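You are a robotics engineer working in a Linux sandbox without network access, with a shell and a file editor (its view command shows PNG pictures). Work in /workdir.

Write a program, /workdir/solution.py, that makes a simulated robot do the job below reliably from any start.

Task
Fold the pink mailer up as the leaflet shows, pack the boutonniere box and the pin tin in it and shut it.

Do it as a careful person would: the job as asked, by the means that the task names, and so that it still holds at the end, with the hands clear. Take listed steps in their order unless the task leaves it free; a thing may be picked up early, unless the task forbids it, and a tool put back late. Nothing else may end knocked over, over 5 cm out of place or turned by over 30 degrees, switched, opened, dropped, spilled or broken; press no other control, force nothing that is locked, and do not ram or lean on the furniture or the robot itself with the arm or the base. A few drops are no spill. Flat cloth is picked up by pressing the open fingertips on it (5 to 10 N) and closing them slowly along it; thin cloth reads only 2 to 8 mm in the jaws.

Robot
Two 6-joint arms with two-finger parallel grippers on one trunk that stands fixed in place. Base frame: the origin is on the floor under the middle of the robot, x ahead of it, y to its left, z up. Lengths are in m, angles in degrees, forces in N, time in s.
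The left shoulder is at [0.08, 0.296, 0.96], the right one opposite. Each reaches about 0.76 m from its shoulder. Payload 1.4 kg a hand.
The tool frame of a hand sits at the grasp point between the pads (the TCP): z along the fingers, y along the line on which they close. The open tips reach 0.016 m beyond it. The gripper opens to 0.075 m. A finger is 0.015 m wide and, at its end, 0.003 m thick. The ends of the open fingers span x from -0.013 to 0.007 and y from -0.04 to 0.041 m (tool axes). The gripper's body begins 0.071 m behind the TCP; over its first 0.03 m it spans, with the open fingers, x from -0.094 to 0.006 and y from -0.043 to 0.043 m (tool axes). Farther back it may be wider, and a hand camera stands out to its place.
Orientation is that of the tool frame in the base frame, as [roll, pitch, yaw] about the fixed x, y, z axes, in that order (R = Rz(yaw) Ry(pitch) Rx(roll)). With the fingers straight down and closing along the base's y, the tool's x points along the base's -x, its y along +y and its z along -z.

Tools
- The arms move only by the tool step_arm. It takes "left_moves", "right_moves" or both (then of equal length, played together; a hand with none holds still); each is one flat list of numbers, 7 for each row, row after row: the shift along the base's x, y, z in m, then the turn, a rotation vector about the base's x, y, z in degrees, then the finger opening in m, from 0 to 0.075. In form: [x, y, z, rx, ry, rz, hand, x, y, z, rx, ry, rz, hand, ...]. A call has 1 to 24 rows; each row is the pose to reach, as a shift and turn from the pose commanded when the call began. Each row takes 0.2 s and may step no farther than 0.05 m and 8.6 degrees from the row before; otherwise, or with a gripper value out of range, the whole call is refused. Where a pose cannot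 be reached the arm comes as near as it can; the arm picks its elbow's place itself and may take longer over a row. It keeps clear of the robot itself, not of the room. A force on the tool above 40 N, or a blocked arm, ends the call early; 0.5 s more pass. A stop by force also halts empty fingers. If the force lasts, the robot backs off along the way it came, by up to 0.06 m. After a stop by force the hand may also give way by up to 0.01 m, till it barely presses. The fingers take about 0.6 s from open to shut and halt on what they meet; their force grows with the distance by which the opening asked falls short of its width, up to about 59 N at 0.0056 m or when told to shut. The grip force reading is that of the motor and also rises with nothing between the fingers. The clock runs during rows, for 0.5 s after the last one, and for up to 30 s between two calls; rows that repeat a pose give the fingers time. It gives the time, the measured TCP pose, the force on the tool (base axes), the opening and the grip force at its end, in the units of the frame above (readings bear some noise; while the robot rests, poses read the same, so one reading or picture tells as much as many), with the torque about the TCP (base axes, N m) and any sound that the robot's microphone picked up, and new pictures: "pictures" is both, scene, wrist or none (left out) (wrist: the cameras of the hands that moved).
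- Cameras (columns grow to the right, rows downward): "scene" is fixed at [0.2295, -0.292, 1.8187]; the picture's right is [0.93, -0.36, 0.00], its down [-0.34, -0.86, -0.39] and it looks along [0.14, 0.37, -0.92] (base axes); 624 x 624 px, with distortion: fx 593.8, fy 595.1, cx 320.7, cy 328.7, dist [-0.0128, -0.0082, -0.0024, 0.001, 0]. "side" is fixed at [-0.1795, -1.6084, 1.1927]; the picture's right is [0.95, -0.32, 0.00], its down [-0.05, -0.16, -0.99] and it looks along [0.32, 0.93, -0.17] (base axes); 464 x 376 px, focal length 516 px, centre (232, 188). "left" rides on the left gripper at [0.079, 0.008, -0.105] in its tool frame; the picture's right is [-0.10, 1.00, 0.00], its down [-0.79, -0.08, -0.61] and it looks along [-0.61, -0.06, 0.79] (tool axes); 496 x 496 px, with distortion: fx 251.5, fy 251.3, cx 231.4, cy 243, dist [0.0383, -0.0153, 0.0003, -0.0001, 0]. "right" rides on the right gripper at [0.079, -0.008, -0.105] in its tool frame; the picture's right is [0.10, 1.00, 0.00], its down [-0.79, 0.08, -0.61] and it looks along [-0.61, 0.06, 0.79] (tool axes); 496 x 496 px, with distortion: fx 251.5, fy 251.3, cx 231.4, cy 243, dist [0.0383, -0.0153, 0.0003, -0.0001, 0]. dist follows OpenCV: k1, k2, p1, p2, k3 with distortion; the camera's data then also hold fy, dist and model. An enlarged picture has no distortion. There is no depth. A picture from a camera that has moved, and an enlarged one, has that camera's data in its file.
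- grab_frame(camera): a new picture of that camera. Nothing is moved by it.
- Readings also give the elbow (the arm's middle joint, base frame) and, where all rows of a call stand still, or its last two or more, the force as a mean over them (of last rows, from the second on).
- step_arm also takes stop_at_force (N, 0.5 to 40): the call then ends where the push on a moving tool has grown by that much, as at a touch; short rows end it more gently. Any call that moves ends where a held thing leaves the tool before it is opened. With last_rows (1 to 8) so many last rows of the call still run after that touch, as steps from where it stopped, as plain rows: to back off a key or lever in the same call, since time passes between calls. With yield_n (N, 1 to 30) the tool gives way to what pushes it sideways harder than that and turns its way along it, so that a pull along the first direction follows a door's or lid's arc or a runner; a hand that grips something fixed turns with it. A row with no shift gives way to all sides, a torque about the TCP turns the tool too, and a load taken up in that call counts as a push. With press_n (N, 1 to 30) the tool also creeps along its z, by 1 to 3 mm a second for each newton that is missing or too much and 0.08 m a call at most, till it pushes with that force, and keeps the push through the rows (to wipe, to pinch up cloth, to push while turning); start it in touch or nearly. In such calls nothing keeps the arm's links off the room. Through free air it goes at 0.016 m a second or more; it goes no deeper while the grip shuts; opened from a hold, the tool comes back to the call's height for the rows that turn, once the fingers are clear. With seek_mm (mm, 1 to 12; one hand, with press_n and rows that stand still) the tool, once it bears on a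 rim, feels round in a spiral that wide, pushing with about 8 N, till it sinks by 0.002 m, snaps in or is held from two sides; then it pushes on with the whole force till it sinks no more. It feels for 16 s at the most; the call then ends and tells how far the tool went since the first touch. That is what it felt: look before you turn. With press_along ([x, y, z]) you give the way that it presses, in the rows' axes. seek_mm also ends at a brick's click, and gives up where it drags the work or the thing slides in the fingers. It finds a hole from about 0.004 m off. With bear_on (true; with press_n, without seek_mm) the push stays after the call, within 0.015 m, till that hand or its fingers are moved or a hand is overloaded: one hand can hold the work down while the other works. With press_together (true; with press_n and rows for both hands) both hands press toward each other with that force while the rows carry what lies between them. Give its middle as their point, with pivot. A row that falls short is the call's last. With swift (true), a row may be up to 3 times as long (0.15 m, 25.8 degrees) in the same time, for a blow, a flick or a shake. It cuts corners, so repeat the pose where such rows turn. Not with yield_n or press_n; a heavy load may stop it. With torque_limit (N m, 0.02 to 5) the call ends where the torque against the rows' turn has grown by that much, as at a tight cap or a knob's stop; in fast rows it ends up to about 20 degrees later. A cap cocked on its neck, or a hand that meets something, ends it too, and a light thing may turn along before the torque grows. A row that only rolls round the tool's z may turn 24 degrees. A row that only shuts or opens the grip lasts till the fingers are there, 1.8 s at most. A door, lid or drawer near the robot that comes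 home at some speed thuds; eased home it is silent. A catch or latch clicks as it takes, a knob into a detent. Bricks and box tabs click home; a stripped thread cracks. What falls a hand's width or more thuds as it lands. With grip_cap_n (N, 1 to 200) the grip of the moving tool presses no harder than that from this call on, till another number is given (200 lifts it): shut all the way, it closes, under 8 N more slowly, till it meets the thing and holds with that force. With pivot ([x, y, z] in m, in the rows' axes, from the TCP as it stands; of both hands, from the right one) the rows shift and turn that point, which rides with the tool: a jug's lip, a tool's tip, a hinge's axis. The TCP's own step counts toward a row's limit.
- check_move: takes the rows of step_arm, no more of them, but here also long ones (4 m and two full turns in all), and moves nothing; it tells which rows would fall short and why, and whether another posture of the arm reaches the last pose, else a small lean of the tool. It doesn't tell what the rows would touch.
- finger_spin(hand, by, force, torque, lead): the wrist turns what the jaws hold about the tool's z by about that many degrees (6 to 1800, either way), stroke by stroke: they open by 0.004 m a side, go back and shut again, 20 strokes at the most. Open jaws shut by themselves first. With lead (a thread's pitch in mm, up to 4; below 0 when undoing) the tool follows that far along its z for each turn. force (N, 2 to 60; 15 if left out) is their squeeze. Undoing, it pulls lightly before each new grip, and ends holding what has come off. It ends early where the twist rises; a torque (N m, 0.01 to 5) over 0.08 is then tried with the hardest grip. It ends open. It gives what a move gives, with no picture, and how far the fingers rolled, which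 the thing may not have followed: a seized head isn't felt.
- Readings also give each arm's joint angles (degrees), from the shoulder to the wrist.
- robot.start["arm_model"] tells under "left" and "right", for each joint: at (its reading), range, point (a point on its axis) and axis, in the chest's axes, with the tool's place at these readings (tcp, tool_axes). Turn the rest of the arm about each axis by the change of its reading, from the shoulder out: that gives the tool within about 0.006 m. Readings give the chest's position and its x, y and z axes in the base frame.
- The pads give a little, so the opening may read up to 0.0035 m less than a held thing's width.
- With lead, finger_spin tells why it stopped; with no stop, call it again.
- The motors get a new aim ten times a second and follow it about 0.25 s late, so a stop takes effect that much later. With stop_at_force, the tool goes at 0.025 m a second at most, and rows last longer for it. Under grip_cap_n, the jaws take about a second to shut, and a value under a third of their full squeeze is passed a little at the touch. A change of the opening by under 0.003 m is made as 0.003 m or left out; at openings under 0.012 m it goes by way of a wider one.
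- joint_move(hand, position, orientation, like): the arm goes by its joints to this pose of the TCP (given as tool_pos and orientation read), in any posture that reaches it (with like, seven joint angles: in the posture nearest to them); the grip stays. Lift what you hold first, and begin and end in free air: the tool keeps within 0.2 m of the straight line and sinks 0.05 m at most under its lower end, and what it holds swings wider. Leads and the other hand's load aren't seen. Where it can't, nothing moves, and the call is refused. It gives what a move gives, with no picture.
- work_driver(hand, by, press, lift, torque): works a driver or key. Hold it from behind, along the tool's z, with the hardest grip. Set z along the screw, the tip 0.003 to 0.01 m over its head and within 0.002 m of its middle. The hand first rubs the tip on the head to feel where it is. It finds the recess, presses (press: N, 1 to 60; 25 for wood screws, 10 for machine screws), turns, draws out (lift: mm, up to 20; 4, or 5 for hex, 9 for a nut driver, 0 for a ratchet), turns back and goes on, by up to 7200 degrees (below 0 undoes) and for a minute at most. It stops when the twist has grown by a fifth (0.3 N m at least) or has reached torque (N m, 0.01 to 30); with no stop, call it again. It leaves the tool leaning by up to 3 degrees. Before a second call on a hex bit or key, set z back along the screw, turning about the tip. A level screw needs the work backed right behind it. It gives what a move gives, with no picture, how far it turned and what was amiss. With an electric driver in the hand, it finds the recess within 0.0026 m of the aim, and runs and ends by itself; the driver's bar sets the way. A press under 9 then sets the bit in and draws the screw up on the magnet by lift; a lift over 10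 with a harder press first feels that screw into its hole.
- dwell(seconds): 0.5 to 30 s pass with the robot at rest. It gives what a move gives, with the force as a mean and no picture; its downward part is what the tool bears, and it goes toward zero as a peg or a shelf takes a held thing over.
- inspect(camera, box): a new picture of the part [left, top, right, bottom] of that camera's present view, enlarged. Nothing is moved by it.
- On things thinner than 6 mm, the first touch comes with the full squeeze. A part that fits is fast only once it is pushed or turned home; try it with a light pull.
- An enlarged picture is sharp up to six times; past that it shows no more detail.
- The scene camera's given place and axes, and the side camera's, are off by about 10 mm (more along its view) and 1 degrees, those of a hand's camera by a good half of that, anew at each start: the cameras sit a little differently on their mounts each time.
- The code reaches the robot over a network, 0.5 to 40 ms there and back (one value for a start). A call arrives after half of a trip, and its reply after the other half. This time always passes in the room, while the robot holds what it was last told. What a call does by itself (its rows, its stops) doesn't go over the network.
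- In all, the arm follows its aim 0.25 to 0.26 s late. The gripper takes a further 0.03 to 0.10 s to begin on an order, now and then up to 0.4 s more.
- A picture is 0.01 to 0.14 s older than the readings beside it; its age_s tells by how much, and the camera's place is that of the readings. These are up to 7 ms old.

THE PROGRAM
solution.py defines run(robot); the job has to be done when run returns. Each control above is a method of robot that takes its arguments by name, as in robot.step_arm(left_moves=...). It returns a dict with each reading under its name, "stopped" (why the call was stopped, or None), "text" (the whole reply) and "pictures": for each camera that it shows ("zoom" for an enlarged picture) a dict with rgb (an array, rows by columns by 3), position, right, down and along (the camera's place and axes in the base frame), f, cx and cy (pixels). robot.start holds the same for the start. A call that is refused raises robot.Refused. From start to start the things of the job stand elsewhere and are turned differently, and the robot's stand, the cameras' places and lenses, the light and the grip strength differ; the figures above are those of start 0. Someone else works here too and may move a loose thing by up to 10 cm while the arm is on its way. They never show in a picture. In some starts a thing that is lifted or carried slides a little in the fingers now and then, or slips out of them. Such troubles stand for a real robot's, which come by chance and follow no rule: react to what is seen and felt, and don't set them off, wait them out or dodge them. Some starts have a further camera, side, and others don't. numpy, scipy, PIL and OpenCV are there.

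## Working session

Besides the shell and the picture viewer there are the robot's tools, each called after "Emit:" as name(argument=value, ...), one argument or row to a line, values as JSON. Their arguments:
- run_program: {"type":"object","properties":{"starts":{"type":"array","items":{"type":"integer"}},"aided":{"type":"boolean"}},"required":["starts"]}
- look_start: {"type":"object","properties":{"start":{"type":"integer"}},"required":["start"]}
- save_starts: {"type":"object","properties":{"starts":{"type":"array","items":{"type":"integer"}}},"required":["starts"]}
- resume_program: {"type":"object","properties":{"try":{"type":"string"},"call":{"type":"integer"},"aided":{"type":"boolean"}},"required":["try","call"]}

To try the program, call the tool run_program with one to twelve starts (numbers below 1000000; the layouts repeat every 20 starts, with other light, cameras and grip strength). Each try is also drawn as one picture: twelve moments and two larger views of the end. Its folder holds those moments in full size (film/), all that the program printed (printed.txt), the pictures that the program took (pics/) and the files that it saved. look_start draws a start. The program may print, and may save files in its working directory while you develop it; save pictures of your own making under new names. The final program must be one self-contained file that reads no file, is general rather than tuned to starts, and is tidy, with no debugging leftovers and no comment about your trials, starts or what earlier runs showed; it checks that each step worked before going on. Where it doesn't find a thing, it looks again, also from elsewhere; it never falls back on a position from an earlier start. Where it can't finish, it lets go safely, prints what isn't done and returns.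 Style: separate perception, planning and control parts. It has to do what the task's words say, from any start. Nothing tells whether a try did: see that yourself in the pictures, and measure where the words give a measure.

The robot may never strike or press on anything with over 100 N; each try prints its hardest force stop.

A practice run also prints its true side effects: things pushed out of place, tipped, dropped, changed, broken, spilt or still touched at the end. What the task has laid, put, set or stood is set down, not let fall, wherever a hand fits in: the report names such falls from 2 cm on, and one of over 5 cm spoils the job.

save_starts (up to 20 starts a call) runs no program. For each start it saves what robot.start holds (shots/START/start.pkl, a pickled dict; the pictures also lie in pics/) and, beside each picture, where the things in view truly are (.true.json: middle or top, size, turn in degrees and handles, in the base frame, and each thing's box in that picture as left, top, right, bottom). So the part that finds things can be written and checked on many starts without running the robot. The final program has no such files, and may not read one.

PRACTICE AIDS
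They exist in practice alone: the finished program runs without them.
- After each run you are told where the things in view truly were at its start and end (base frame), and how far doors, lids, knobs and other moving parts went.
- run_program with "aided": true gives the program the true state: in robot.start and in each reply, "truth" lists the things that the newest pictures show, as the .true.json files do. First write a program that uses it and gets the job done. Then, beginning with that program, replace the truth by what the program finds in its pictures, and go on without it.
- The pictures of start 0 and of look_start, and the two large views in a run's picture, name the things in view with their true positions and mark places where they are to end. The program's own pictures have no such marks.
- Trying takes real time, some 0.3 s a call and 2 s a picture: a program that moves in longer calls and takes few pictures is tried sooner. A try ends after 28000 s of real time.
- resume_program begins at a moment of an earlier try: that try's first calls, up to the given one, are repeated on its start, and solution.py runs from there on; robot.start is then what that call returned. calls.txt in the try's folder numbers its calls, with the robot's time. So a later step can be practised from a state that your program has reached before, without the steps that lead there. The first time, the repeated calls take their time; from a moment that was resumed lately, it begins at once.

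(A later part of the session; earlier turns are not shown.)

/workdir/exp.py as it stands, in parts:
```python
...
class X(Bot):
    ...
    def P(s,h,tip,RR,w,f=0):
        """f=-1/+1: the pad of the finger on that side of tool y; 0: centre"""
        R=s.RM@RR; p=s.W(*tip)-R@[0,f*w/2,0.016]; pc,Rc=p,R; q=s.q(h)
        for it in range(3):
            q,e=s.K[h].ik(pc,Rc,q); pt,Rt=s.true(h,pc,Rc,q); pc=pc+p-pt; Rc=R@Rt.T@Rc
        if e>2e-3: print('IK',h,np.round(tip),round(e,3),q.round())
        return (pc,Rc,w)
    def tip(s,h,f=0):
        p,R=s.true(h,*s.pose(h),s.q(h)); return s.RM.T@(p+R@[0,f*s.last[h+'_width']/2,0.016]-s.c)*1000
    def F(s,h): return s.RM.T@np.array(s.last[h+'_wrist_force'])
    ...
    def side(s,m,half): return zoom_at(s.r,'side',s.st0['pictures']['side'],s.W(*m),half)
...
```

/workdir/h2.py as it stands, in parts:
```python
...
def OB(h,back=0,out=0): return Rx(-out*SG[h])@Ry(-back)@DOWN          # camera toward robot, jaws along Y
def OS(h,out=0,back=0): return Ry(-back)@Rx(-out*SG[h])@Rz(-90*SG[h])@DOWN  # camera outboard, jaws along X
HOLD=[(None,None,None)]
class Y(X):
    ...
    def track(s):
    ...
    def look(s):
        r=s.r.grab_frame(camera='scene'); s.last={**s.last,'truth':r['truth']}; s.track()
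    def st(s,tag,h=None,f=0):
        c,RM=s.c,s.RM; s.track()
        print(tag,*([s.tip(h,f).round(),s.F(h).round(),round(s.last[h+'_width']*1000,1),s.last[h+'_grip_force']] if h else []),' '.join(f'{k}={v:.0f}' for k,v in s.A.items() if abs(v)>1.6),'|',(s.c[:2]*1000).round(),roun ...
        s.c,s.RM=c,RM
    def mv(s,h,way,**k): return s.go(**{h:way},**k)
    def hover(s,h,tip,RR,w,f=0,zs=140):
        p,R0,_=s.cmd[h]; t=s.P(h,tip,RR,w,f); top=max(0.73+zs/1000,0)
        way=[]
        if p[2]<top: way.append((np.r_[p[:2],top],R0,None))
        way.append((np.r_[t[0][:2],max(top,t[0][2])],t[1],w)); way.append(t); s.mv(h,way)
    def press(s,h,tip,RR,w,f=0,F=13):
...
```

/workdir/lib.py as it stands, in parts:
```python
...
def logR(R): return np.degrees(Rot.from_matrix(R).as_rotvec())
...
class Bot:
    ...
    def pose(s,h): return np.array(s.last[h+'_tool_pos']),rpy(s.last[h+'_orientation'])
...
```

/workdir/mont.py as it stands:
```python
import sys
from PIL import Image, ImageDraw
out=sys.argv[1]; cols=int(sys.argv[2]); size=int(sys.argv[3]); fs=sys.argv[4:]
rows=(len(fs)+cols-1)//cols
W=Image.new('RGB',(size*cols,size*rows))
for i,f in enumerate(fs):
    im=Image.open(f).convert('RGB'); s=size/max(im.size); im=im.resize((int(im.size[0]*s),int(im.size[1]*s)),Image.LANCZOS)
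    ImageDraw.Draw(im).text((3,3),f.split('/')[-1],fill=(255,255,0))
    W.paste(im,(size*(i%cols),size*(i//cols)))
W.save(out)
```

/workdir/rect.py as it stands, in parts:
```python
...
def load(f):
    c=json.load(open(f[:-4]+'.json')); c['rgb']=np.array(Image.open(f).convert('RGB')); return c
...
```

Emit:
resume_program(
  try="019_start14",
  call=65,
  aided=true,
)

```text
start 14: the program ran to its end; ended at 107 s after 17 calls; force stops 0; side effects: mailer is still touched; picture: runs/020_start14/film.png
truly, at the start (base frame, m): pink mailer middle [0.443, 0.188, 0.731], turned -91.0 degrees; boutonniere box middle [0.59, -0.098, 0.742], turned 175.0 degrees; pink mailer inside top [0.447, 0.188, 0.733], turned -91.0 degrees; pin tin middle [0.621, 0.407, 0.739], turned -133.0 degrees; pink mailer left front ear middle [0.357, 0.299, 0.731], turned to -0.0 degrees (shut 90.0, open 0.0); pink mailer front wall middle [0.355, 0.189, 0.731], turned to 0.0 degrees (shut 90.0, open 0.0); short cream rose middle [0.346, 0.533, 0.808], turned -90.0 degrees; pink mailer left outer wall middle [0.444, 0.309, 0.731], turned to -0.0 degrees (shut 90.0, open 0.0); pink mailer left wall top middle [0.445, 0.345, 0.731], turned to 0.0 degrees (shut 90.0, open 0.0); pink mailer left inner wall middle [0.445, 0.38, 0.731], turned to 0.0 degrees (shut 90.0, open 0.0); short cream rose middle [0.436, 0.533, 0.808], turned -90.0 degrees; pink mailer right front ear middle [0.355, 0.079, 0.731], turned to -0.0 degrees (shut 90.0, open 0.0); pink mailer left back ear middle [0.532, 0.297, 0.731], turned to 0.0 degrees (shut 90.0, open 0.0); short red rose middle [0.346, 0.609, 0.808], turned -90.0 degrees; pink mailer back wall middle [0.532, 0.187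, 0.731], turned to -0.0 degrees (shut 90.0, open 0.0); rose rack middle [0.39, 0.572, 0.755], turned -90.0 degrees
truly, at the end (base frame, m): pink mailer middle [0.458, 0.198, 0.731], turned -93.0 degrees; boutonniere box middle [0.59, -0.098, 0.742], turned 175.0 degrees; pink mailer inside top [0.462, 0.198, 0.733], turned -93.0 degrees; pin tin middle [0.621, 0.407, 0.739], turned -133.0 degrees; pink mailer right outer wall middle [0.452, 0.077, 0.732], turned to 0.6 degrees (shut 90.0, open 0.0); pink mailer front wall middle [0.37, 0.203, 0.736], turned to 8.0 degrees (shut 90.0, open 0.0); pink mailer right front ear middle [0.365, 0.093, 0.736], turned to 1.2 degrees (shut 90.0, open 0.0); pink mailer right wall top middle [0.45, 0.042, 0.732], turned to -0.9 degrees (shut 90.0, open 0.0); pink mailer left front ear middle [0.377, 0.313, 0.736], turned to -0.0 degrees (shut 90.0, open 0.0); pink mailer right back ear middle [0.54, 0.084, 0.732], turned to 1.3 degrees (shut 90.0, open 0.0); pink mailer right inner wall middle [0.448, 0.007, 0.736], turned to 6.7 degrees (shut 90.0, open 0.0); pink mailer left outer wall middle [0.464, 0.319, 0.732], turned to 0.0 degrees (shut 90.0, open 0.0); pink mailer back wall middle [0.547, 0.194, 0.732], turned to 0.0 degrees (shut 90.0, open 0.0); pink mailer left wall top middle [0.466, 0.355, 0.732], turned to -0.5 degrees (shut 90.0, open 0.0); pink mailer left inner wall middle [0.468, 0.39, 0.736], turned to 8.4 degrees (shut 90.0, open 0.0); pink mailer left back ear middle [0.551, 0.304, 0.732], turned to 0.1 degrees (shut 90.0, open 0.0)
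truly, parts that move: pink mailer left front ear turns from 90 (shut) to 0 (open) degrees: -0 at the start, -0 to -0 on the way, -0 at the end; pink mailer front wall turns from 90 (shut) to 0 (open) degrees: 0 at the start, 0 to 25.9 on the way, 8 at the end; pink mailer left outer wall turns from 90 (shut) to 0 (open) degrees: -0 at the start, -0.2 to 0.1 on the way, 0 at the end; pink mailer left wall top turns from 90 (shut) to 0 (open) degrees: 0 at the start, -1.3 to 5.7 on the way, -0.5 at the end; pink mailer left inner wall turns from 90 (shut) to 0 (open) degrees: 0 at the start, -0.2 to 29.8 on the way, 8.4 at the end; pink mailer right front ear turns from 90 (shut) to 0 (open) degrees: -0 at the start, -0 to 1.2 on the way, 1.2 at the end; pink mailer left back ear turns from 90 (shut) to 0 (open) degrees: 0 at the start, 0 to 0.1 on the way, 0.1 at the end; pink mailer back wall turns from 90 (shut) to 0 (open) degrees: -0 at the start, -0 to -0 on the way, 0 at the end
NOTE left hand out of reach, approached as far as the arm can: row 2 (row 2: the arm can't take that pose from this posture; short by 0.011 m and 0.0 degrees)
in [-120.   49.    4.] [-3. -0.  1.] 40.1 0.8 rI=7 lW=14 F=6 lI=9 | [453. 198.] -0.9
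44 [-103.   45.   38.] [-1. -0. -0.] 39.9 0.2 rI=7 lW=14 F=8 lI=8 | [458. 198.] -3.0
```

```bash
cd /workdir; tail -22 runs/020_start14/calls.txt | cut -c1-150; ls runs/020_start14/pics runs/020_start14/film; python3 mont.py v/a.png 3 560 $(ls runs/020_start14/film/*.png | tail -5) $(ls runs/020_start14/pics/*left.png | tail -1)
```

```text
61 71.6 s step_arm
62 73.3 s step_arm
63 74.8 s step_arm
64 75.8 s step_arm
65 77.2 s step_arm
66 77.2 s grab_frame
67 81.2 s step_arm
68 82.2 s step_arm
69 83.1 s step_arm
70 83.8 s step_arm
71 84.6 s step_arm
72 85.4 s step_arm
73 86.1 s step_arm
74 86.9 s step_arm
75 87.6 s step_arm
76 88.4 s step_arm
77 89.3 s step_arm
78 94.7 s step_arm
79 100.0 s step_arm
80 103.6 s step_arm
81 105.0 s step_arm
82 106.9 s step_arm
runs/020_start14/film:
00_0s.png
01_11s.png
02_24s.png
03_30s.png
04_42s.png
05_53s.png
06_64s.png
07_75s.png
08_83s.png
09_88s.png
10_100s.png
11_107s.png

runs/020_start14/pics:
080_scene.json
080_scene.png
099_left.json
099_left.png
```

View /workdir/v/a.png

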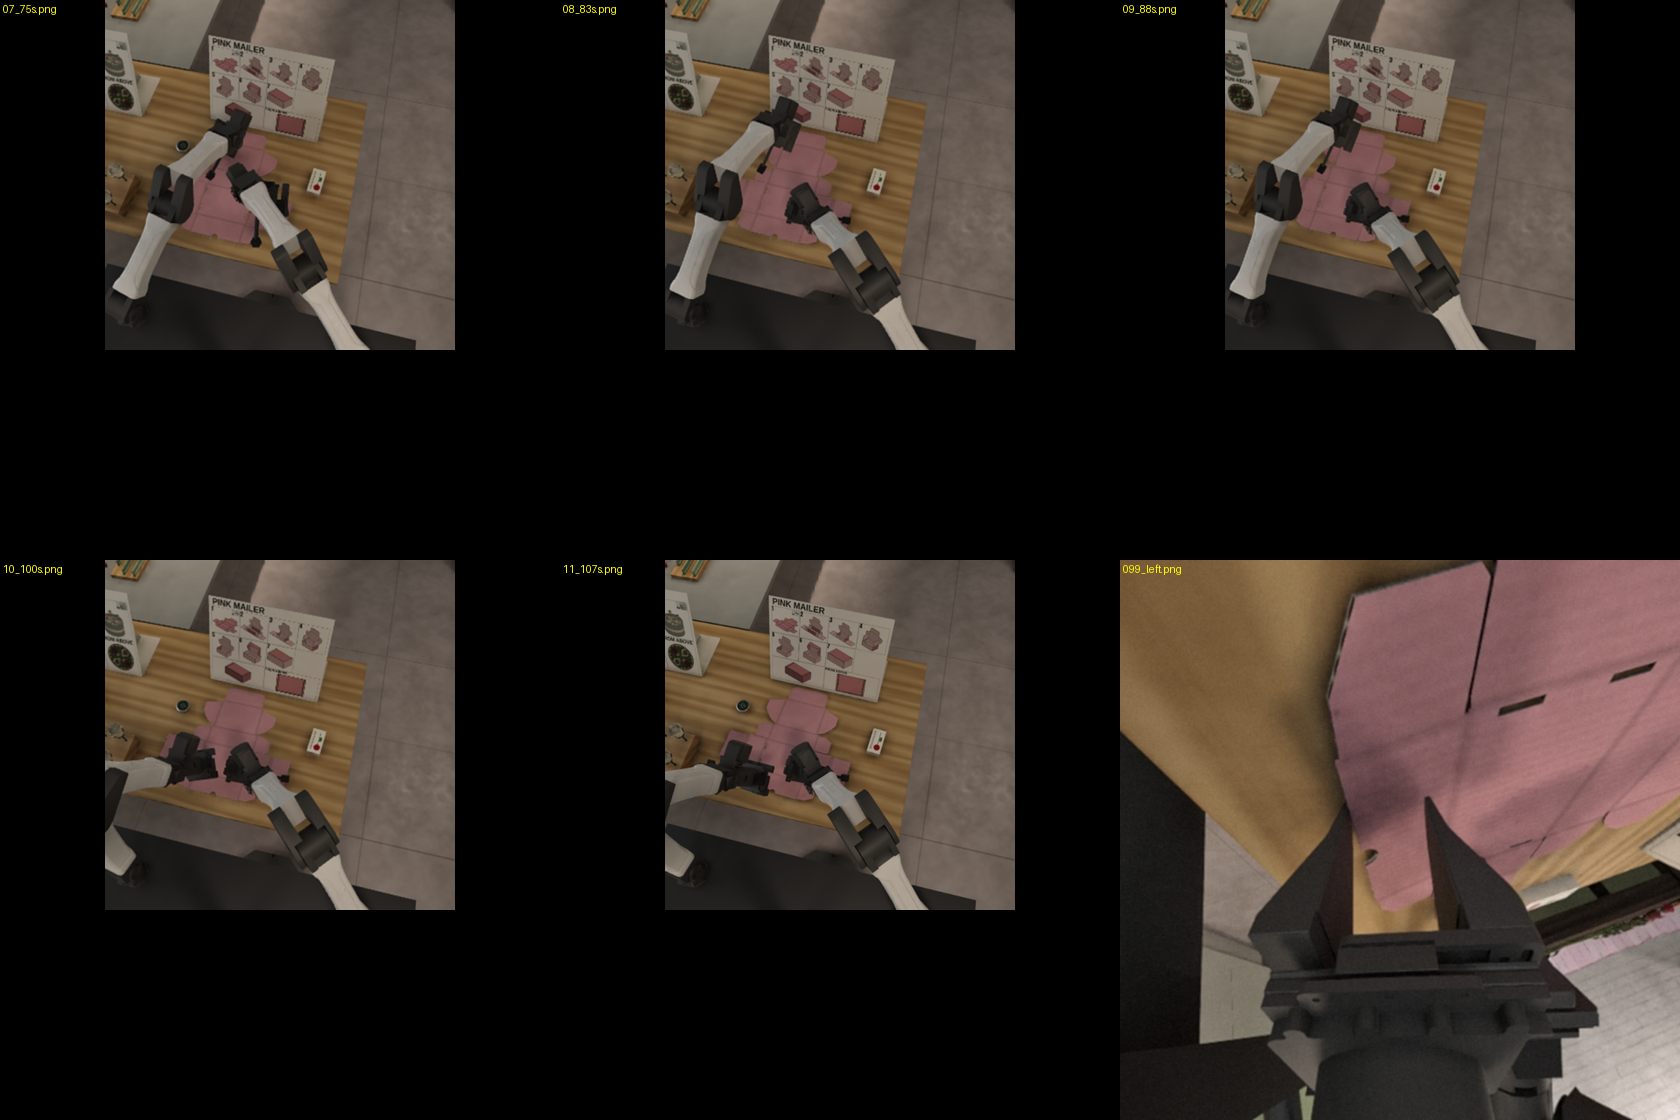

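```bash
cd /workdir; cat > solution.py <<'E'
import sys,os; sys.path.insert(0,'/workdir')
from h2 import *
def run(robot):
    b=Y(robot); LOG=[]
    def log(h,tag): LOG.append((h,tag,[np.copy(x) for x in b.cmd[h]],{k:v for k,v in b.last.items() if k not in('pictures','truth','text')}))
    for h,xy,RR in ((L,(-140,120),OS(L,0)),(L,(60,280),OS(L,30)),(R,(-100,-280),OB(R,25)),(R,(40,-290),OS(R,30))):
        b.hover(h,(*xy,25),RR,0); log(h,'free')
        b.mv(h,[b.P(h,(*xy,8),RR,0)],step=0.005); log(h,'free')
        for d in ((0,0,2),(0,0,-2),(0,0,-6),(0,0,-10),(0,0,-10),(10,0,-10),(20,0,-10),(0,0,-10),(-20,0,-10),(0,0,-10),(0,20,-10),(0,-20,-10),(0,0,-10),(0,0,-6),(0,0,-2),(0,0,2),(0,0,8)):
            b.mv(h,[b.P(h,(xy[0]+d[0],xy[1]+d[1],d[2]),RR,0)],step=0.005); log(h,d)
            if d==(0,0,-10) and LOG[-2][1]==(0,0,-6): b.last=robot.dwell(seconds=5); log(h,'dwell')
        b.mv(h,[b.P(h,(*xy,100),RR,0)]); log(h,'free')
    pickle.dump(LOG,open('log.pkl','wb'))
E
```

```text
(no output)
```

Emit:
run_program(
  starts=[14],
  aided=true,
)

```text
start 14: the program ran to its end; ended at 123 s after 84 calls; force stops 12, the hardest at 52 N; side effects: none; picture: runs/021_start14/film.png
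truly, at the start (base frame, m): pink mailer middle [0.443, 0.188, 0.731], turned -91.0 degrees; boutonniere box middle [0.59, -0.098, 0.742], turned 175.0 degrees; pink mailer inside top [0.447, 0.188, 0.733], turned -91.0 degrees; pin tin middle [0.621, 0.407, 0.739], turned -133.0 degrees; pink mailer left front ear middle [0.357, 0.299, 0.731], turned to -0.0 degrees (shut 90.0, open 0.0); pink mailer front wall middle [0.355, 0.189, 0.731], turned to 0.0 degrees (shut 90.0, open 0.0); short cream rose middle [0.346, 0.533, 0.808], turned -90.0 degrees; pink mailer left outer wall middle [0.444, 0.309, 0.731], turned to -0.0 degrees (shut 90.0, open 0.0); pink mailer left wall top middle [0.445, 0.345, 0.731], turned to 0.0 degrees (shut 90.0, open 0.0); pink mailer left inner wall middle [0.445, 0.38, 0.731], turned to 0.0 degrees (shut 90.0, open 0.0); short cream rose middle [0.436, 0.533, 0.808], turned -90.0 degrees; pink mailer right front ear middle [0.355, 0.079, 0.731], turned to -0.0 degrees (shut 90.0, open 0.0); pink mailer left back ear middle [0.532, 0.297, 0.731], turned to 0.0 degrees (shut 90.0, open 0.0); short red rose middle [0.346, 0.609, 0.808], turned -90.0 degrees; pink mailer back wall middle [0.532, 0.187, 0.731], turned to -0.0 degrees (shut 90.0, open 0.0); rose rack middle [0.39, 0.572, 0.755], turned -90.0 degrees
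truly, at the end (base frame, m): pink mailer middle [0.443, 0.188, 0.731], turned -91.0 degrees; boutonniere box middle [0.59, -0.098, 0.742], turned 175.0 degrees; pink mailer inside top [0.447, 0.188, 0.733], turned -91.0 degrees; pin tin middle [0.621, 0.407, 0.739], turned -133.0 degrees; short cream rose middle [0.436, 0.533, 0.808], turned -90.0 degrees; pink mailer left inner wall middle [0.445, 0.38, 0.731], turned to 0.0 degrees (shut 90.0, open 0.0); pink mailer right inner wall middle [0.441, -0.004, 0.731], turned to 0.0 degrees (shut 90.0, open 0.0); pink mailer left wall top middle [0.445, 0.345, 0.731], turned to 0.0 degrees (shut 90.0, open 0.0); short red rose middle [0.436, 0.609, 0.808], turned -90.0 degrees; rose rack middle [0.39, 0.572, 0.755], turned -90.0 degrees; pink mailer right wall top middle [0.442, 0.031, 0.731], turned to 0.0 degrees (shut 90.0, open 0.0); short cream rose middle [0.346, 0.533, 0.808], turned -90.0 degrees; pink mailer left outer wall middle [0.444, 0.309, 0.731], turned to -0.0 degrees (shut 90.0, open 0.0); pink mailer left back ear middle [0.532, 0.297, 0.731], turned to 0.0 degrees (shut 90.0, open 0.0); pink mailer right outer wall middle [0.442, 0.067, 0.731], turned to -0.0 degrees (shut 90.0, open 0.0); short red rose middle [0.346, 0.609, 0.808], turned -90.0 degrees
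truly, parts that move: pink mailer left front ear turns from 90 (shut) to 0 (open) degrees: -0 at the start, -0 to -0 on the way, -0 at the end; pink mailer front wall turns from 90 (shut) to 0 (open) degrees: 0 at the start, 0 to 0 on the way, 0 at the end; pink mailer left outer wall turns from 90 (shut) to 0 (open) degrees: -0 at the start, -0 to -0 on the way, -0 at the end; pink mailer left wall top turns from 90 (shut) to 0 (open) degrees: 0 at the start, 0 to 0 on the way, 0 at the end; pink mailer left inner wall turns from 90 (shut) to 0 (open) degrees: 0 at the start, 0 to 0 on the way, 0 at the end; pink mailer right front ear turns from 90 (shut) to 0 (open) degrees: -0 at the start, -0 to -0 on the way, -0 at the end; pink mailer left back ear turns from 90 (shut) to 0 (open) degrees: 0 at the start, 0 to 0 on the way, 0 at the end; pink mailer back wall turns from 90 (shut) to 0 (open) degrees: -0 at the start, -0 to -0 on the way, -0 at the end
 readings are from after the stop); the commanded pose is now the measured one
NOTE stopped in row 3 (left hand): the force on the tool passed its limit at 52 N (the readings are from after the stop); the commanded pose is now the measured one
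NOTE stopped in row 4 (left hand): the force on the tool passed its limit at 46 N (the readings are from after the stop); the commanded pose is now the measured one
NOTE stopped in row 4 (left hand): the force on the tool passed its limit at 48 N (the readings are from after the stop); the commanded pose is now the measured one
NOTE left hand out of reach, approached as far as the arm can: row 8 (row 8: joint 4 at its end (1 is at the shoulder); short by 0.026 m and 3.0 degrees)
IK left [ 80 280 -10] 0.027 [ -26.   86.   19.   88.   62. -115.]
NOTE left hand out of reach, approached as far as the arm can: row 3 (row 3: joint 4, 6 at its end (1 is at the shoulder); short by 0.005 m and 0.0 degrees)
NOTE stopped in row 3 (left hand): the force on the tool passed its limit at 50 N (the readings are from after the stop); the commanded pose is now the measured one
IK left [ 60 280 100] 0.112 [ -26.   70.   24.   88.   61. -117.]
NOTE left hand out of reach, approached as far as the arm can: row 2 (row 2: joint 4, 6 at its end (1 is at the shoulder); short by 0.01 m and 0.0 degrees)
NOTE stopped in row 3 (right hand): the force on the tool passed its limit at 40 N (the readings are from after the stop); the commanded pose is now the measured one
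NOTE stopped in row 5 (right hand): the force on the tool passed its limit at 43 N (the readings are from after the stop); the commanded pose is now the measured one
NOTE stopped in row 3 (right hand): the force on the tool passed its limit at 47 N (the readings are from after the stop); the commanded pose is now the measured one
NOTE stopped in row 5 (right hand): the force on the tool passed its limit at 42 N (the readings are from after the stop); the commanded pose is now the measured one
NOTE stopped in row 5 (right hand): the force on the tool passed its limit at 44 N (the readings are from after the stop); the commanded pose is now the measured one
NOTE stopped in row 5 (right hand): the force on the tool passed its limit at 50 N (the readings are from after the stop); the commanded pose is now the measured one
NOTE stopped in row 3 (right hand): the force on the tool passed its limit at 44 N (the readings are from after the stop); the commanded pose is now the measured one
```

```bash
cd /workdir; cat > t.py <<'E'
from h2 import *
import matplotlib
E
cat > t.py <<'E'
from h2 import *
LOG=pickle.load(open('runs/021_start14/log.pkl','rb')); st=pickle.load(open('shots/14/start.pkl','rb'))
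D=[];Tq=[]
for i,(h,tag,cmd,r) in enumerate(LOG):
    K=Kin(st,h); q=np.array(r[h+'_joint angles'])[J]; p,RR,Ps,As,_=K.fk(q,True); Jm=np.vstack([np.cross(As,p-Ps).T,As.T])
    e=np.r_[cmd[0]-r[h+'_tool_pos'],np.radians(logR(cmd[1]@rpy(r[h+'_orientation']).T))]
    dq=np.linalg.solve(Jm,e); tau=-Jm.T@np.r_[r[h+'_wrist_force'],r[h+'_torque']]
    D.append(dq);Tq.append(tau)
    if i<42: print(h[0],str(tag).ljust(14),(e[:3]*1000).round(0),np.round(r[h+'_wrist_force']),np.degrees(dq).round(1),tau.round(1))
D=np.array(D);Tq=np.array(Tq)
for j in range(6):
    k=np.polyfit(D[:,j],Tq[:,j],1); print(j,k.round(2),np.std(Tq[:,j]-np.polyval(k,D[:,j])).round(2),Tq[:,j].std().round(2))
E
python3 t.py
```

```text
l free           [ 1.  0. -2.] [0. 0. 1.] [-0.3  0.6 -0.2 -0.3 -0.3 -0.3] [ 0.1  0.2  0.1 -0.  -0.1 -0. ]
l free           [ 1. -1. -1.] [0. 1. 2.] [-0.1  0.4 -0.1 -0.3 -0.3 -0.3] [ 0.1  0.4  0.3  0.  -0.2  0. ]
l (0, 0, 2)      [ 1.  0. -1.] [0. 0. 1.] [-0.3  0.4 -0.2 -0.2 -0.3 -0.4] [ 0.1  0.2  0.1 -0.  -0.1 -0. ]
l (0, 0, -2)     [ 1. -1. -2.] [-1. -1. 13.] [-0.1  0.6 -0.2 -0.5 -0.3 -0.2] [-0.3  2.5  0.9 -0.5 -0.2 -0.1]
l (0, 0, -6)     [ 2. -1. -5.] [-2. -5. 29.] [-0.2  1.   0.3 -1.9 -0.5 -0.4] [-1.2  6.1  2.8 -0.6 -0.1 -0.1]
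l (0, 0, -10)    [ 5. -2. -7.] [-4. -5. 35.] [-0.2  1.4  0.3 -2.9 -0.7 -0.4] [-1.1  7.   2.5 -1.2 -0.3 -0.2]
l dwell          [ 5. -2. -7.] [-3. -6. 35.] [-0.2  1.4  0.2 -2.9 -0.7 -0.4] [-1.3  7.1  2.8 -1.  -0.2 -0.1]
l (0, 0, -10)    [ 5. -2. -7.] [-3. -6. 36.] [-0.2  1.4  0.2 -2.9 -0.7 -0.4] [-1.4  7.2  2.8 -1.1 -0.1 -0.1]
l (10, 0, -10)   [13. -2. -8.] [-4. -8. 34.] [-0.4  1.2  0.2 -4.7 -0.6 -0.8] [-1.8  6.9  2.4 -1.4  0.2 -0.2]
l (20, 0, -10)   [22. -1. -8.] [-5. -7. 36.] [-0.4  0.8  0.3 -6.5 -0.1 -1. ] [-1.7  7.   1.8 -2.1  0.1 -0.3]
l (0, 0, -10)    [ 6. -2. -7.] [-2. -5. 36.] [-0.2  0.9  0.8 -3.8 -0.7 -0.8] [-1.2  7.4  3.2 -1.  -0.3 -0.2]
l (-20, 0, -10)  [0. 0. 0.] [-1. -4. 20.] [-0.  0. -0.  0.  0. -0.] [-0.9  4.3  2.2 -0.2 -0.1 -0. ]
l (0, 0, -10)    [0. 0. 0.] [-0. -5. 23.] [-0.  0. -0.  0.  0. -0.] [-1.2  5.   2.7 -0.3 -0.  -0. ]
l (0, 20, -10)   [0. 0. 0.] [-1. -5. 20.] [-0.  0. -0.  0.  0. -0.] [-1.2  4.3  2.2 -0.3  0.1 -0.1]
l (0, -20, -10)  [  4. -18.  -7.] [-1. -0. 32.] [ 0.3  0.1  0.4 -2.7 -5.6 -0.2] [-0.1  6.4  2.5 -1.  -1.4 -0.1]
l (0, 0, -10)    [0. 0. 0.] [-0. -4. 20.] [-0.  0. -0.  0.  0. -0.] [-1.1  4.5  2.4 -0.2 -0.2 -0. ]
l (0, 0, -6)     [ 7. -2. -3.] [-1. -7. 34.] [-0.3  0.   0.6 -2.7 -0.7 -0.6] [-1.7  7.3  3.5 -0.6  0.  -0.1]
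l (0, 0, -2)     [ 4. -2. -1.] [-1. -6. 25.] [ 0.1 -0.1  0.4 -1.6 -0.3 -0.2] [-1.4  5.4  2.7 -0.5  0.2 -0. ]
l (0, 0, 2)      [ 2. -1.  2.] [ 2. -2. 12.] [ 0.  -0.6  0.1 -0.2 -0.2 -0.3] [-0.5  3.1  2.4  0.4 -0.1  0.1]
l (0, 0, 8)      [ 4. -1.  5.] [ 1.  1. -1.] [ 0.2 -1.1 -0.1  0.5  0.1 -0.1] [ 0.2  0.   0.4  0.3 -0.2  0.1]
l free           [ 5. -1.  3.] [ 0. -0. -1.] [ 0.2 -0.4 -0.5 -0.2  0.1 -0.1] [-0.  -0.3 -0.1  0.1  0.   0. ]
l free           [0. 0. 0.] [-4. -2. -0.] [-0.  0.  0.  0.  0. -0.] [-0.4 -0.5 -1.2 -1.1  0.  -0.2]
l free           [-2.  1. -0.] [2. 0. 0.] [-0.1 -0.9  2.  -1.1  0.1 -0.3] [-0.2  0.5  0.6  0.5  0.1  0.1]
l (0, 0, 2)      [-2.  1. -3.] [2. 2. 3.] [-0.1 -1.   2.6 -1.8  0.3 -0.2] [ 0.5  2.2  1.5  0.5 -0.   0.1]
l (0, 0, -2)     [-2.  1. -6.] [1. 1. 6.] [-0.1 -0.7  2.6 -2.1  0.5 -0.2] [0.1 3.1 1.6 0.  0.2 0.1]
l (0, 0, -6)     [-3.  2. -9.] [ 2.  4. 13.] [-0.  -0.2  2.3 -2.2  1.  -0.2] [1.2 6.5 3.6 0.3 0.2 0.1]
l (0, 0, -10)    [ -3.   2. -12.] [-1.  1. 14.] [ 0.  -0.   2.6 -2.8  1.1 -0.2] [ 0.7  6.5  2.8 -0.7  0.3 -0. ]
l dwell          [ -3.   2. -12.] [-1.  2. 16.] [ 0.  -0.   2.6 -2.8  1.1 -0.2] [ 0.8  7.2  3.2 -0.6  0.3  0. ]
l (0, 0, -10)    [ -3.   2. -12.] [-1.  2. 14.] [ 0.  -0.   2.6 -2.8  1.1 -0.2] [ 0.8  6.6  2.9 -0.7  0.3 -0. ]
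l (10, 0, -10)   [  5.   2. -12.] [-3.  2. 16.] [ 0.2 -0.9  4.1 -5.1  0.6 -0.5] [ 1.6  7.2  3.  -1.   0.1 -0.1]
l (20, 0, -10)   [0. 0. 0.] [-1.  4. 16.] [-0.  0.  0.  0.  0. -0.] [ 1.9  7.5  3.4 -0.6 -0.  -0.1]
l (0, 0, -10)    [0. 0. 0.] [-4. -3.  2.] [-0.  0.  0.  0.  0. -0.] [-0.5 -0.3 -1.1 -1.2  0.1 -0.2]
l (-20, 0, -10)  [-24.  -5. -11.] [ 4.  2. 13.] [-0.   1.5 -0.3  4.8  2.5 -0.9] [0.4 6.9 4.3 0.8 0.6 0.2]
l (0, 0, -10)    [ -8.  -2. -11.] [-2.  2. 15.] [0.2 1.1 0.5 0.2 1.2 0. ] [ 1.2  6.6  2.7 -0.9  0.2 -0.1]
l (0, 20, -10)   [ -9.  12. -12.] [ 3. -1. 13.] [-0.6  0.8  0.7 -0.7  3.6 -1.9] [-0.8  6.5  3.3 -0.   1.   0.1]
l (0, -20, -10)  [ -8. -17. -10.] [-1.  7. 21.] [ 0.7  1.1  1.   1.1 -2.2  0.3] [ 3.5 10.2  5.3  0.1 -0.5 -0. ]
l (0, 0, -10)    [ -8.  -2. -11.] [-2.  1. 16.] [ 0.1  0.7  1.3 -0.3  0.8 -0. ] [ 0.7  7.3  3.1 -0.8  0.4 -0. ]
l (0, 0, -6)     [-8. -2. -8.] [ 2.  2. 13.] [ 0.1  0.1  1.8 -0.3  0.9 -0.1] [0.8 6.5 3.5 0.2 0.4 0.1]
l (0, 0, -2)     [-8. -2. -5.] [4. 3. 9.] [ 0.1  0.1  1.1  0.6  0.9 -0. ] [0.6 5.2 3.3 0.8 0.3 0.1]
l (0, 0, 2)      [-9. -2. -2.] [3. 3. 5.] [ 0.  -0.1  0.7  1.2  0.8  0.1] [0.7 3.3 2.3 0.8 0.1 0.1]
l (0, 0, 8)      [-5. -2.  2.] [-1. -0. -0.] [ 0.  -1.   1.7  0.1  0.1  0.1] [-0.  -0.4 -0.4 -0.2 -0.  -0. ]
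l free           [0. 0. 0.] [2. 2. 0.] [-0.  0.  0.  0.  0. -0.] [ 0.6  0.5  0.8  0.8 -0.2  0.1]
0 [252.44   0.07] 0.81 1.23
1 [189.28   3.82] 2.5 3.4
2 [18.45  1.99] 1.43 1.47
3 [13.56 -0.08] 0.38 0.57
4 [14.81 -0.01] 0.15 0.34
5 [8.32 0.01] 0.09 0.12
```

```bash
cd /workdir
python3 - <<'E'
import re
s=open('h2.py').read()
s=s.replace("    def mv(s,h,way,**k)","""    def P(s,h,tip,RR,w,f=0,F=None):
        pc,Rc,w=super().P(h,tip,RR,w,f)
        if F is None: return pc,Rc,w
        q,_=s.K[h].ik(pc,Rc,s.q(h)); p,R0,Ps,As,_=s.K[h].fk(q,True); pt=p+R0@[0,f*w/2,0.016]
        dq=np.degrees(np.cross(As,pt-Ps)@(s.RM@np.array(F,float))/[280,380,280,19,15,10]); p2,R2=s.K[h].fk(q+dq)
        return pc+p2-p,R2@R0.T@Rc,w
    def sync(s,h): s.cmd[h][0],s.cmd[h][1]=s.pose(h)
    def touch(s,h,tip,RR,w,f=0):
        x,y,z=tip; s.sync(h); s.mv(h,[s.P(h,(x,y,z+4),RR,w,f)],step=0.008); f0=s.F(h)[2]
        for dz in np.arange(2,-10,-1.5):
            s.mv(h,[s.P(h,(x,y,z+dz),RR,w,f)])
            if s.F(h)[2]>f0+4.5: break
        return s.tip(h,f)[2]
    def hold(s,h,xy,RR,F=18,w=0):
        s.hover(h,(*xy,22),RR,w); z=s.touch(h,(*xy,3+6*abs(RR[2,0])),RR,w)
        s.mv(h,[s.P(h,(*xy,z-.5),RR,w,0,(0,0,-F*k)) for k in (.4,.7,1)]); s.st('hold',h); s.track(); s.held=(h,xy,RR,w)
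    def unhold(s):
        h,xy,RR,w=s.held; s.track(); t=s.tip(h); s.mv(h,[s.P(h,t+[0,0,1],RR,w)],step=0.004); s.mv(h,[s.P(h,t+[0,0,20],RR,w),s.P(h,t+[0,0,130],RR,w)]); s.sync(h)
    def mv(s,h,way,**k)""")
s=s.replace("way.append(t); s.mv(h,way)","way.append(t); s.mv(h,way); s.sync(h); s.mv(h,[t])")
open('h2.py','w').write(s)
E
cat > solution.py <<'E'
import sys,os; sys.path.insert(0,'/workdir')
from h2 import *
def run(robot):
    b=Y(robot); b.look()
    b.hold(L,(0,35),OB(L,15,8))
    RR=OB(R,15,50)
    T=lambda y,z,w=.04: b.P(R,(-10,-y,z),RR,w,-1)
    b.hover(R,(-10,-232,25),RR,.04,-1); b.mv(R,[T(232,3.5)],step=0.005); b.mv(R,[T(208,3.5)],step=0.004,pictures='wrist'); b.st('in',R,-1)
    arc=lambda A,r: [T(88.3+r*np.cos(np.radians(a)),r*np.sin(np.radians(a))) for a in A]
    b.mv(R,arc([5,10,15,20,25,30],116),step=0.01); b.st(30,R,-1)
    if b.A['rO']<10: return
    for a in (45,60,75,90,105,120,135):
        b.mv(R,arc(range(30,a+1,5),112)+HOLD,step=0.02); b.st(a,R,-1)
        if a==105: b.side((0,-80,70),70)
        b.mv(R,arc(range(a,max(a-71,0),-5),112),step=0.02); b.st('back')
    b.last=robot.dwell(seconds=30); b.st('dwell')
E
```

```text
(no output)
```

Emit:
resume_program(
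  try="019_start14",
  call=65,
  aided=true,
)

```text
start 14: the program ran to its end; ended at 176 s after 31 calls; force stops 0; side effects: mailer is still touched; picture: runs/022_start14/film.png
truly, at the start (base frame, m): pink mailer middle [0.443, 0.188, 0.731], turned -91.0 degrees; boutonniere box middle [0.59, -0.098, 0.742], turned 175.0 degrees; pink mailer inside top [0.447, 0.188, 0.733], turned -91.0 degrees; pin tin middle [0.621, 0.407, 0.739], turned -133.0 degrees; pink mailer left front ear middle [0.357, 0.299, 0.731], turned to -0.0 degrees (shut 90.0, open 0.0); pink mailer front wall middle [0.355, 0.189, 0.731], turned to 0.0 degrees (shut 90.0, open 0.0); short cream rose middle [0.346, 0.533, 0.808], turned -90.0 degrees; pink mailer left outer wall middle [0.444, 0.309, 0.731], turned to -0.0 degrees (shut 90.0, open 0.0); pink mailer left wall top middle [0.445, 0.345, 0.731], turned to 0.0 degrees (shut 90.0, open 0.0); pink mailer left inner wall middle [0.445, 0.38, 0.731], turned to 0.0 degrees (shut 90.0, open 0.0); short cream rose middle [0.436, 0.533, 0.808], turned -90.0 degrees; pink mailer right front ear middle [0.355, 0.079, 0.731], turned to -0.0 degrees (shut 90.0, open 0.0); pink mailer left back ear middle [0.532, 0.297, 0.731], turned to 0.0 degrees (shut 90.0, open 0.0); short red rose middle [0.346, 0.609, 0.808], turned -90.0 degrees; pink mailer back wall middle [0.532, 0.187, 0.731], turned to -0.0 degrees (shut 90.0, open 0.0); rose rack middle [0.39, 0.572, 0.755], turned -90.0 degrees
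truly, at the end (base frame, m): pink mailer middle [0.445, 0.19, 0.731], turned -91.0 degrees; boutonniere box middle [0.59, -0.098, 0.742], turned 175.0 degrees; pink mailer inside top [0.449, 0.19, 0.733], turned -91.0 degrees; pin tin middle [0.621, 0.407, 0.739], turned -133.0 degrees; pink mailer right inner wall middle [0.444, 0.07, 0.83], turned to 10.2 degrees (shut 90.0, open 0.0); pink mailer right wall top middle [0.444, 0.077, 0.795], turned to 1.4 degrees (shut 90.0, open 0.0); pink mailer left outer wall middle [0.446, 0.311, 0.732], turned to 0.0 degrees (shut 90.0, open 0.0); pink mailer front wall middle [0.357, 0.191, 0.735], turned to 6.1 degrees (shut 90.0, open 0.0); pink mailer back wall middle [0.534, 0.189, 0.731], turned to 0.0 degrees (shut 90.0, open 0.0); pink mailer right outer wall middle [0.444, 0.09, 0.762], turned to 68.4 degrees (shut 90.0, open 0.0); pink mailer left front ear middle [0.359, 0.301, 0.735], turned to 0.0 degrees (shut 90.0, open 0.0); pink mailer left back ear middle [0.534, 0.299, 0.732], turned to 0.1 degrees (shut 90.0, open 0.0); pink mailer left wall top middle [0.447, 0.347, 0.732], turned to -0.4 degrees (shut 90.0, open 0.0); pink mailer right front ear middle [0.356, 0.081, 0.735], turned to -0.0 degrees (shut 90.0, open 0.0); pink mailer left inner wall middle [0.447, 0.382, 0.736], turned to 8.6 degrees (shut 90.0, open 0.0); pink mailer right back ear middle [0.531, 0.079, 0.732], turned to 0.1 degrees (shut 90.0, open 0.0)
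truly, parts that move: pink mailer left front ear turns from 90 (shut) to 0 (open) degrees: -0 at the start, -0 to -0 on the way, 0 at the end; pink mailer front wall turns from 90 (shut) to 0 (open) degrees: 0 at the start, 0 to 6.1 on the way, 6.1 at the end; pink mailer left outer wall turns from 90 (shut) to 0 (open) degrees: -0 at the start, -0 to 0.1 on the way, 0 at the end; pink mailer left wall top turns from 90 (shut) to 0 (open) degrees: 0 at the start, -0.4 to 0 on the way, -0.4 at the end; pink mailer left inner wall turns from 90 (shut) to 0 (open) degrees: 0 at the start, 0 to 8.6 on the way, 8.6 at the end; pink mailer right front ear turns from 90 (shut) to 0 (open) degrees: -0 at the start, -0 to -0 on the way, -0 at the end; pink mailer left back ear turns from 90 (shut) to 0 (open) degrees: 0 at the start, 0 to 0.1 on the way, 0.1 at the end; pink mailer back wall turns from 90 (shut) to 0 (open) degrees: -0 at the start, -0 to -0 on the way, 0 at the end
NOTE left hand out of reach, approached as far as the arm can: row 3 (row 3: joint 3 at its end (1 is at the shoulder); short by 0.029 m and 5.0 degrees)
hold [-0. 36.  4.] [ 1.  0. 17.] 0.0 45.3 rI=7 lW=14 F=6 lI=9 | [445. 190.] -0.7
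in [ -10. -207.    3.] [ 0. -1.  1.] 40.1 0.1 rI=11 rT=2 lW=14 rO=2 F=6 lI=9 | [445. 190.] -0.7
30 [ -10. -189.   53.] [ 0. -1. -2.] 40.1 0.2 rI=18 rT=8 lW=14 rO=18 F=6 lI=9 | [445. 190.] -0.7
45 [ -10. -169.   74.] [-1. -1. -1.] 40.1 0.4 rI=18 rT=8 lW=14 rO=33 F=6 lI=9 | [445. 190.] -0.7
back rI=10 lW=14 rO=13 F=6 lI=9 | [445. 190.] -0.7
60 [ -11. -146.   93.] [ 0. -0. -2.] 40.1 0.5 rI=16 rT=7 lW=14 rO=50 F=6 lI=9 | [445. 190.] -0.7
back rI=10 lW=14 rO=22 F=6 lI=9 | [445. 190.] -0.7
75 [ -10. -118.  106.] [-2. -2.  0.] 40.1 0.3 rI=14 rT=5 lW=14 rO=68 F=6 lI=9 | [445. 190.] -0.6
back rI=10 lW=14 rO=25 F=6 lI=9 | [445. 190.] -0.7
90 [-10. -87. 112.] [-2. -2.  0.] 40.1 0.3 rI=13 rT=5 lW=14 rO=85 F=6 lI=9 | [445. 190.] -0.7
back rI=10 lW=14 rO=37 F=6 lI=9 | [445. 190.] -0.7
105 [-10. -59. 110.] [-1. -2. -0.] 40.1 0.1 rI=12 rT=4 lW=14 rO=100 F=6 lI=9 | [445. 190.] -0.7
back rI=10 lW=14 rO=48 F=6 lI=9 | [445. 190.] -0.7
120 [-11. -31.  98.] [-1. -2.  1.] 40.1 0.1 rI=12 rT=4 lW=14 rO=116 F=6 lI=9 | [445. 190.] -0.7
back rI=10 lW=14 rO=57 F=6 lI=9 | [445. 190.] -0.7
135 [-10.  -8.  82.] [-2. -7.  4.] 40.1 0.1 rT=-4 lW=14 rO=137 F=6 lI=9 | [445. 190.] -0.7
back rI=10 lW=14 rO=68 F=6 lI=9 | [445. 190.] -0.6
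dwell rI=10 lW=14 rO=68 F=6 lI=9 | [445. 190.] -0.6
```

```bash
cd /workdir; sed -n 66,80p runs/022_start14/calls.txt | tr '\n' ';'; cat > solution.py <<'E'
import sys,os; sys.path.insert(0,'/workdir')
from h2 import *
def run(robot):
    b=Y(robot); b.look()
    b.hold(L,(0,45),OB(L,15,8))
    RR=OB(R,15,50)
    T=lambda y,z,w=.04: b.P(R,(-10,-y,z),RR,w,-1)
    b.hover(R,(-10,-232,25),RR,.04,-1); b.mv(R,[T(232,3.5)],step=0.005); b.mv(R,[T(208,3.5)],step=0.004,pictures='wrist')
    arc=lambda A,r,w=.04: [T(88.3+r*np.cos(np.radians(a)),r*np.sin(np.radians(a)),w) for a in A]
    b.mv(R,arc([5,10,15,20,25,30,40,50,60],116),step=0.01); b.st(60,R,-1)
    b.mv(R,arc([40,20],116)[:1]+arc([35],170)+arc([20],170,0),step=0.02); b.st('back')
    b.mv(R,arc([10],112,0),step=0.02)
    a0=10
    for a in (75,90,105,120,135):
        b.mv(R,arc(range(a0,a+1,5),112,0)+HOLD,step=0.02); b.st(a,R,-1); a0=max(a-75,10)
        if a==105: b.last=robot.dwell(seconds=20)
        b.mv(R,arc(range(a,a0-1,-5),112,0),step=0.02); b.st('back')
    b.last=robot.dwell(seconds=30); b.st('dwell')
E
```

```text
66 77.2 s grab_frame;67 78.4 s step_arm;68 80.1 s step_arm;69 81.1 s step_arm;70 81.8 s step_arm;71 82.6 s step_arm;72 83.3 s step_arm;73 84.1 s step_arm;74 84.8 s step_arm;75 86.0 s step_arm;76 89.4 s step_arm;77 90.1 s step_arm;78 91.7 s step_arm;79 93.6 s step_arm;80 96.4 s step_arm;
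```

Emit:
resume_program(
  try="019_start14",
  call=65,
  aided=true,
)

```text
start 14: the program ran to its end; ended at 194 s after 29 calls; force stops 0; side effects: mailer is still touched; picture: runs/023_start14/film.png
truly, at the start (base frame, m): pink mailer middle [0.443, 0.188, 0.731], turned -91.0 degrees; boutonniere box middle [0.59, -0.098, 0.742], turned 175.0 degrees; pink mailer inside top [0.447, 0.188, 0.733], turned -91.0 degrees; pin tin middle [0.621, 0.407, 0.739], turned -133.0 degrees; pink mailer left front ear middle [0.357, 0.299, 0.731], turned to -0.0 degrees (shut 90.0, open 0.0); pink mailer front wall middle [0.355, 0.189, 0.731], turned to 0.0 degrees (shut 90.0, open 0.0); short cream rose middle [0.346, 0.533, 0.808], turned -90.0 degrees; pink mailer left outer wall middle [0.444, 0.309, 0.731], turned to -0.0 degrees (shut 90.0, open 0.0); pink mailer left wall top middle [0.445, 0.345, 0.731], turned to 0.0 degrees (shut 90.0, open 0.0); pink mailer left inner wall middle [0.445, 0.38, 0.731], turned to 0.0 degrees (shut 90.0, open 0.0); short cream rose middle [0.436, 0.533, 0.808], turned -90.0 degrees; pink mailer right front ear middle [0.355, 0.079, 0.731], turned to -0.0 degrees (shut 90.0, open 0.0); pink mailer left back ear middle [0.532, 0.297, 0.731], turned to 0.0 degrees (shut 90.0, open 0.0); short red rose middle [0.346, 0.609, 0.808], turned -90.0 degrees; pink mailer back wall middle [0.532, 0.187, 0.731], turned to -0.0 degrees (shut 90.0, open 0.0); rose rack middle [0.39, 0.572, 0.755], turned -90.0 degrees
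truly, at the end (base frame, m): pink mailer middle [0.445, 0.19, 0.731], turned -91.0 degrees; boutonniere box middle [0.59, -0.098, 0.742], turned 175.0 degrees; pink mailer inside top [0.449, 0.19, 0.733], turned -91.0 degrees; pin tin middle [0.621, 0.407, 0.739], turned -133.0 degrees; pink mailer right inner wall middle [0.444, 0.07, 0.83], turned to 10.3 degrees (shut 90.0, open 0.0); pink mailer right wall top middle [0.444, 0.077, 0.795], turned to 1.4 degrees (shut 90.0, open 0.0); pink mailer left outer wall middle [0.446, 0.311, 0.732], turned to 0.0 degrees (shut 90.0, open 0.0); pink mailer right outer wall middle [0.444, 0.09, 0.762], turned to 68.5 degrees (shut 90.0, open 0.0); pink mailer front wall middle [0.356, 0.191, 0.735], turned to 6.1 degrees (shut 90.0, open 0.0); pink mailer back wall middle [0.534, 0.189, 0.731], turned to 0.0 degrees (shut 90.0, open 0.0); pink mailer left front ear middle [0.359, 0.301, 0.735], turned to 0.0 degrees (shut 90.0, open 0.0); pink mailer left back ear middle [0.534, 0.299, 0.732], turned to 0.1 degrees (shut 90.0, open 0.0); pink mailer left wall top middle [0.447, 0.347, 0.732], turned to -0.4 degrees (shut 90.0, open 0.0); pink mailer right front ear middle [0.356, 0.081, 0.735], turned to -0.0 degrees (shut 90.0, open 0.0); pink mailer left inner wall middle [0.447, 0.382, 0.736], turned to 8.6 degrees (shut 90.0, open 0.0); pink mailer right back ear middle [0.531, 0.079, 0.732], turned to 0.1 degrees (shut 90.0, open 0.0)
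truly, parts that move: pink mailer left front ear turns from 90 (shut) to 0 (open) degrees: -0 at the start, -0 to -0 on the way, 0 at the end; pink mailer front wall turns from 90 (shut) to 0 (open) degrees: 0 at the start, 0 to 6.1 on the way, 6.1 at the end; pink mailer left outer wall turns from 90 (shut) to 0 (open) degrees: -0 at the start, -0 to 0.1 on the way, 0 at the end; pink mailer left wall top turns from 90 (shut) to 0 (open) degrees: 0 at the start, -0.4 to 0 on the way, -0.4 at the end; pink mailer left inner wall turns from 90 (shut) to 0 (open) degrees: 0 at the start, 0 to 8.6 on the way, 8.6 at the end; pink mailer right front ear turns from 90 (shut) to 0 (open) degrees: -0 at the start, -0 to -0 on the way, -0 at the end; pink mailer left back ear turns from 90 (shut) to 0 (open) degrees: 0 at the start, 0 to 0.1 on the way, 0.1 at the end; pink mailer back wall turns from 90 (shut) to 0 (open) degrees: -0 at the start, -0 to -0 on the way, 0 at the end
NOTE left hand out of reach, approached as far as the arm can: row 3 (row 3: joint 3 at its end (1 is at the shoulder); short by 0.029 m and 5.0 degrees)
hold [ 1. 47.  4.] [ 1. -0. 18.] 0.0 45.6 rI=7 lW=14 F=6 lI=9 | [445. 190.] -0.7
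60 [ -10. -147.   97.] [ 1. -1. -0.] 40.1 0.3 rI=18 rT=8 lW=14 rO=49 F=6 lI=9 | [445. 190.] -0.7
back rI=10 lW=14 rO=19 F=6 lI=9 | [445. 190.] -0.7
75 [ -10. -116.  108.] [-2. -2.  1.] 0.0 44.3 rI=14 rT=5 lW=14 rO=70 F=6 lI=9 | [445. 190.] -0.6
back rI=10 lW=14 rO=32 F=6 lI=9 | [445. 190.] -0.7
90 [-11. -87. 113.] [-2. -2.  1.] 0.0 43.4 rI=13 rT=4 lW=14 rO=85 F=6 lI=9 | [445. 190.] -0.7
back rI=10 lW=14 rO=40 F=6 lI=9 | [445. 190.] -0.7
105 [-10. -58. 109.] [ 0. -0.  0.] 0.0 43.5 rI=13 rT=4 lW=14 rO=100 F=6 lI=9 | [445. 190.] -0.7
back rI=10 lW=14 rO=57 F=6 lI=9 | [445. 190.] -0.7
120 [-10. -30.  98.] [-2. -3.  1.] 0.0 43.7 rI=12 rT=3 lW=14 rO=117 F=6 lI=9 | [445. 190.] -0.7
back rI=10 lW=14 rO=62 F=6 lI=9 | [445. 190.] -0.6
135 [-9. -8. 81.] [-1. -2.  1.] 0.0 43.1 rI=12 rT=3 lW=14 rO=131 F=6 lI=9 | [445. 190.] -0.7
back rI=10 lW=14 rO=69 F=6 lI=9 | [445. 190.] -0.6
dwell rI=10 lW=14 rO=68 F=6 lI=9 | [445. 190.] -0.6
```

```bash
cd /workdir
cat > solution.py <<'E'
import sys,os; sys.path.insert(0,'/workdir')
from h2 import *
import time
def run(robot):
    b=Y(robot); b.look()
    b.hold(L,(0,65),OB(L,15,12))
    RR=OB(R,15,50)
    T=lambda y,z,w=.04: b.P(R,(-10,-y,z),RR,w,-1)
    b.hover(R,(-10,-232,25),RR,.04,-1); b.mv(R,[T(232,3.5)],step=0.005); b.mv(R,[T(208,3.5)],step=0.004,pictures='wrist')
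    arc=lambda A,r,w=.04: [T(88.3+r*np.cos(np.radians(a)),r*np.sin(np.radians(a)),w) for a in A]
    b.mv(R,arc([5,10,15,20,25,30,40,50,60],116),step=0.01)
    b.mv(R,arc([40,20],116)[:1]+arc([35],170)+arc([20],170,0),step=0.02)
    b.mv(R,arc([10],100,0),step=0.02)
    a0=10
    for a,t in ((120,0),(120,0),(120,5),(120,10),(120,30),(120,60),(120,120),(140,0),(140,30)):
        b.mv(R,arc(range(a0,a+1,5),100,0)+HOLD,step=0.02); b.track(); m=b.A['rO']; a0=45
        t0=time.time()
        for k in range(int(np.ceil(t/30))): b.last=robot.dwell(seconds=min(t,30))
        b.mv(R,arc(range(a,a0-1,-5),100,0),step=0.02); b.track(); print(m,t,b.A['rO'],round(time.time()-t0))
    b.last=robot.dwell(seconds=30); b.st('dwell')
E
```

```text
(no output)
```

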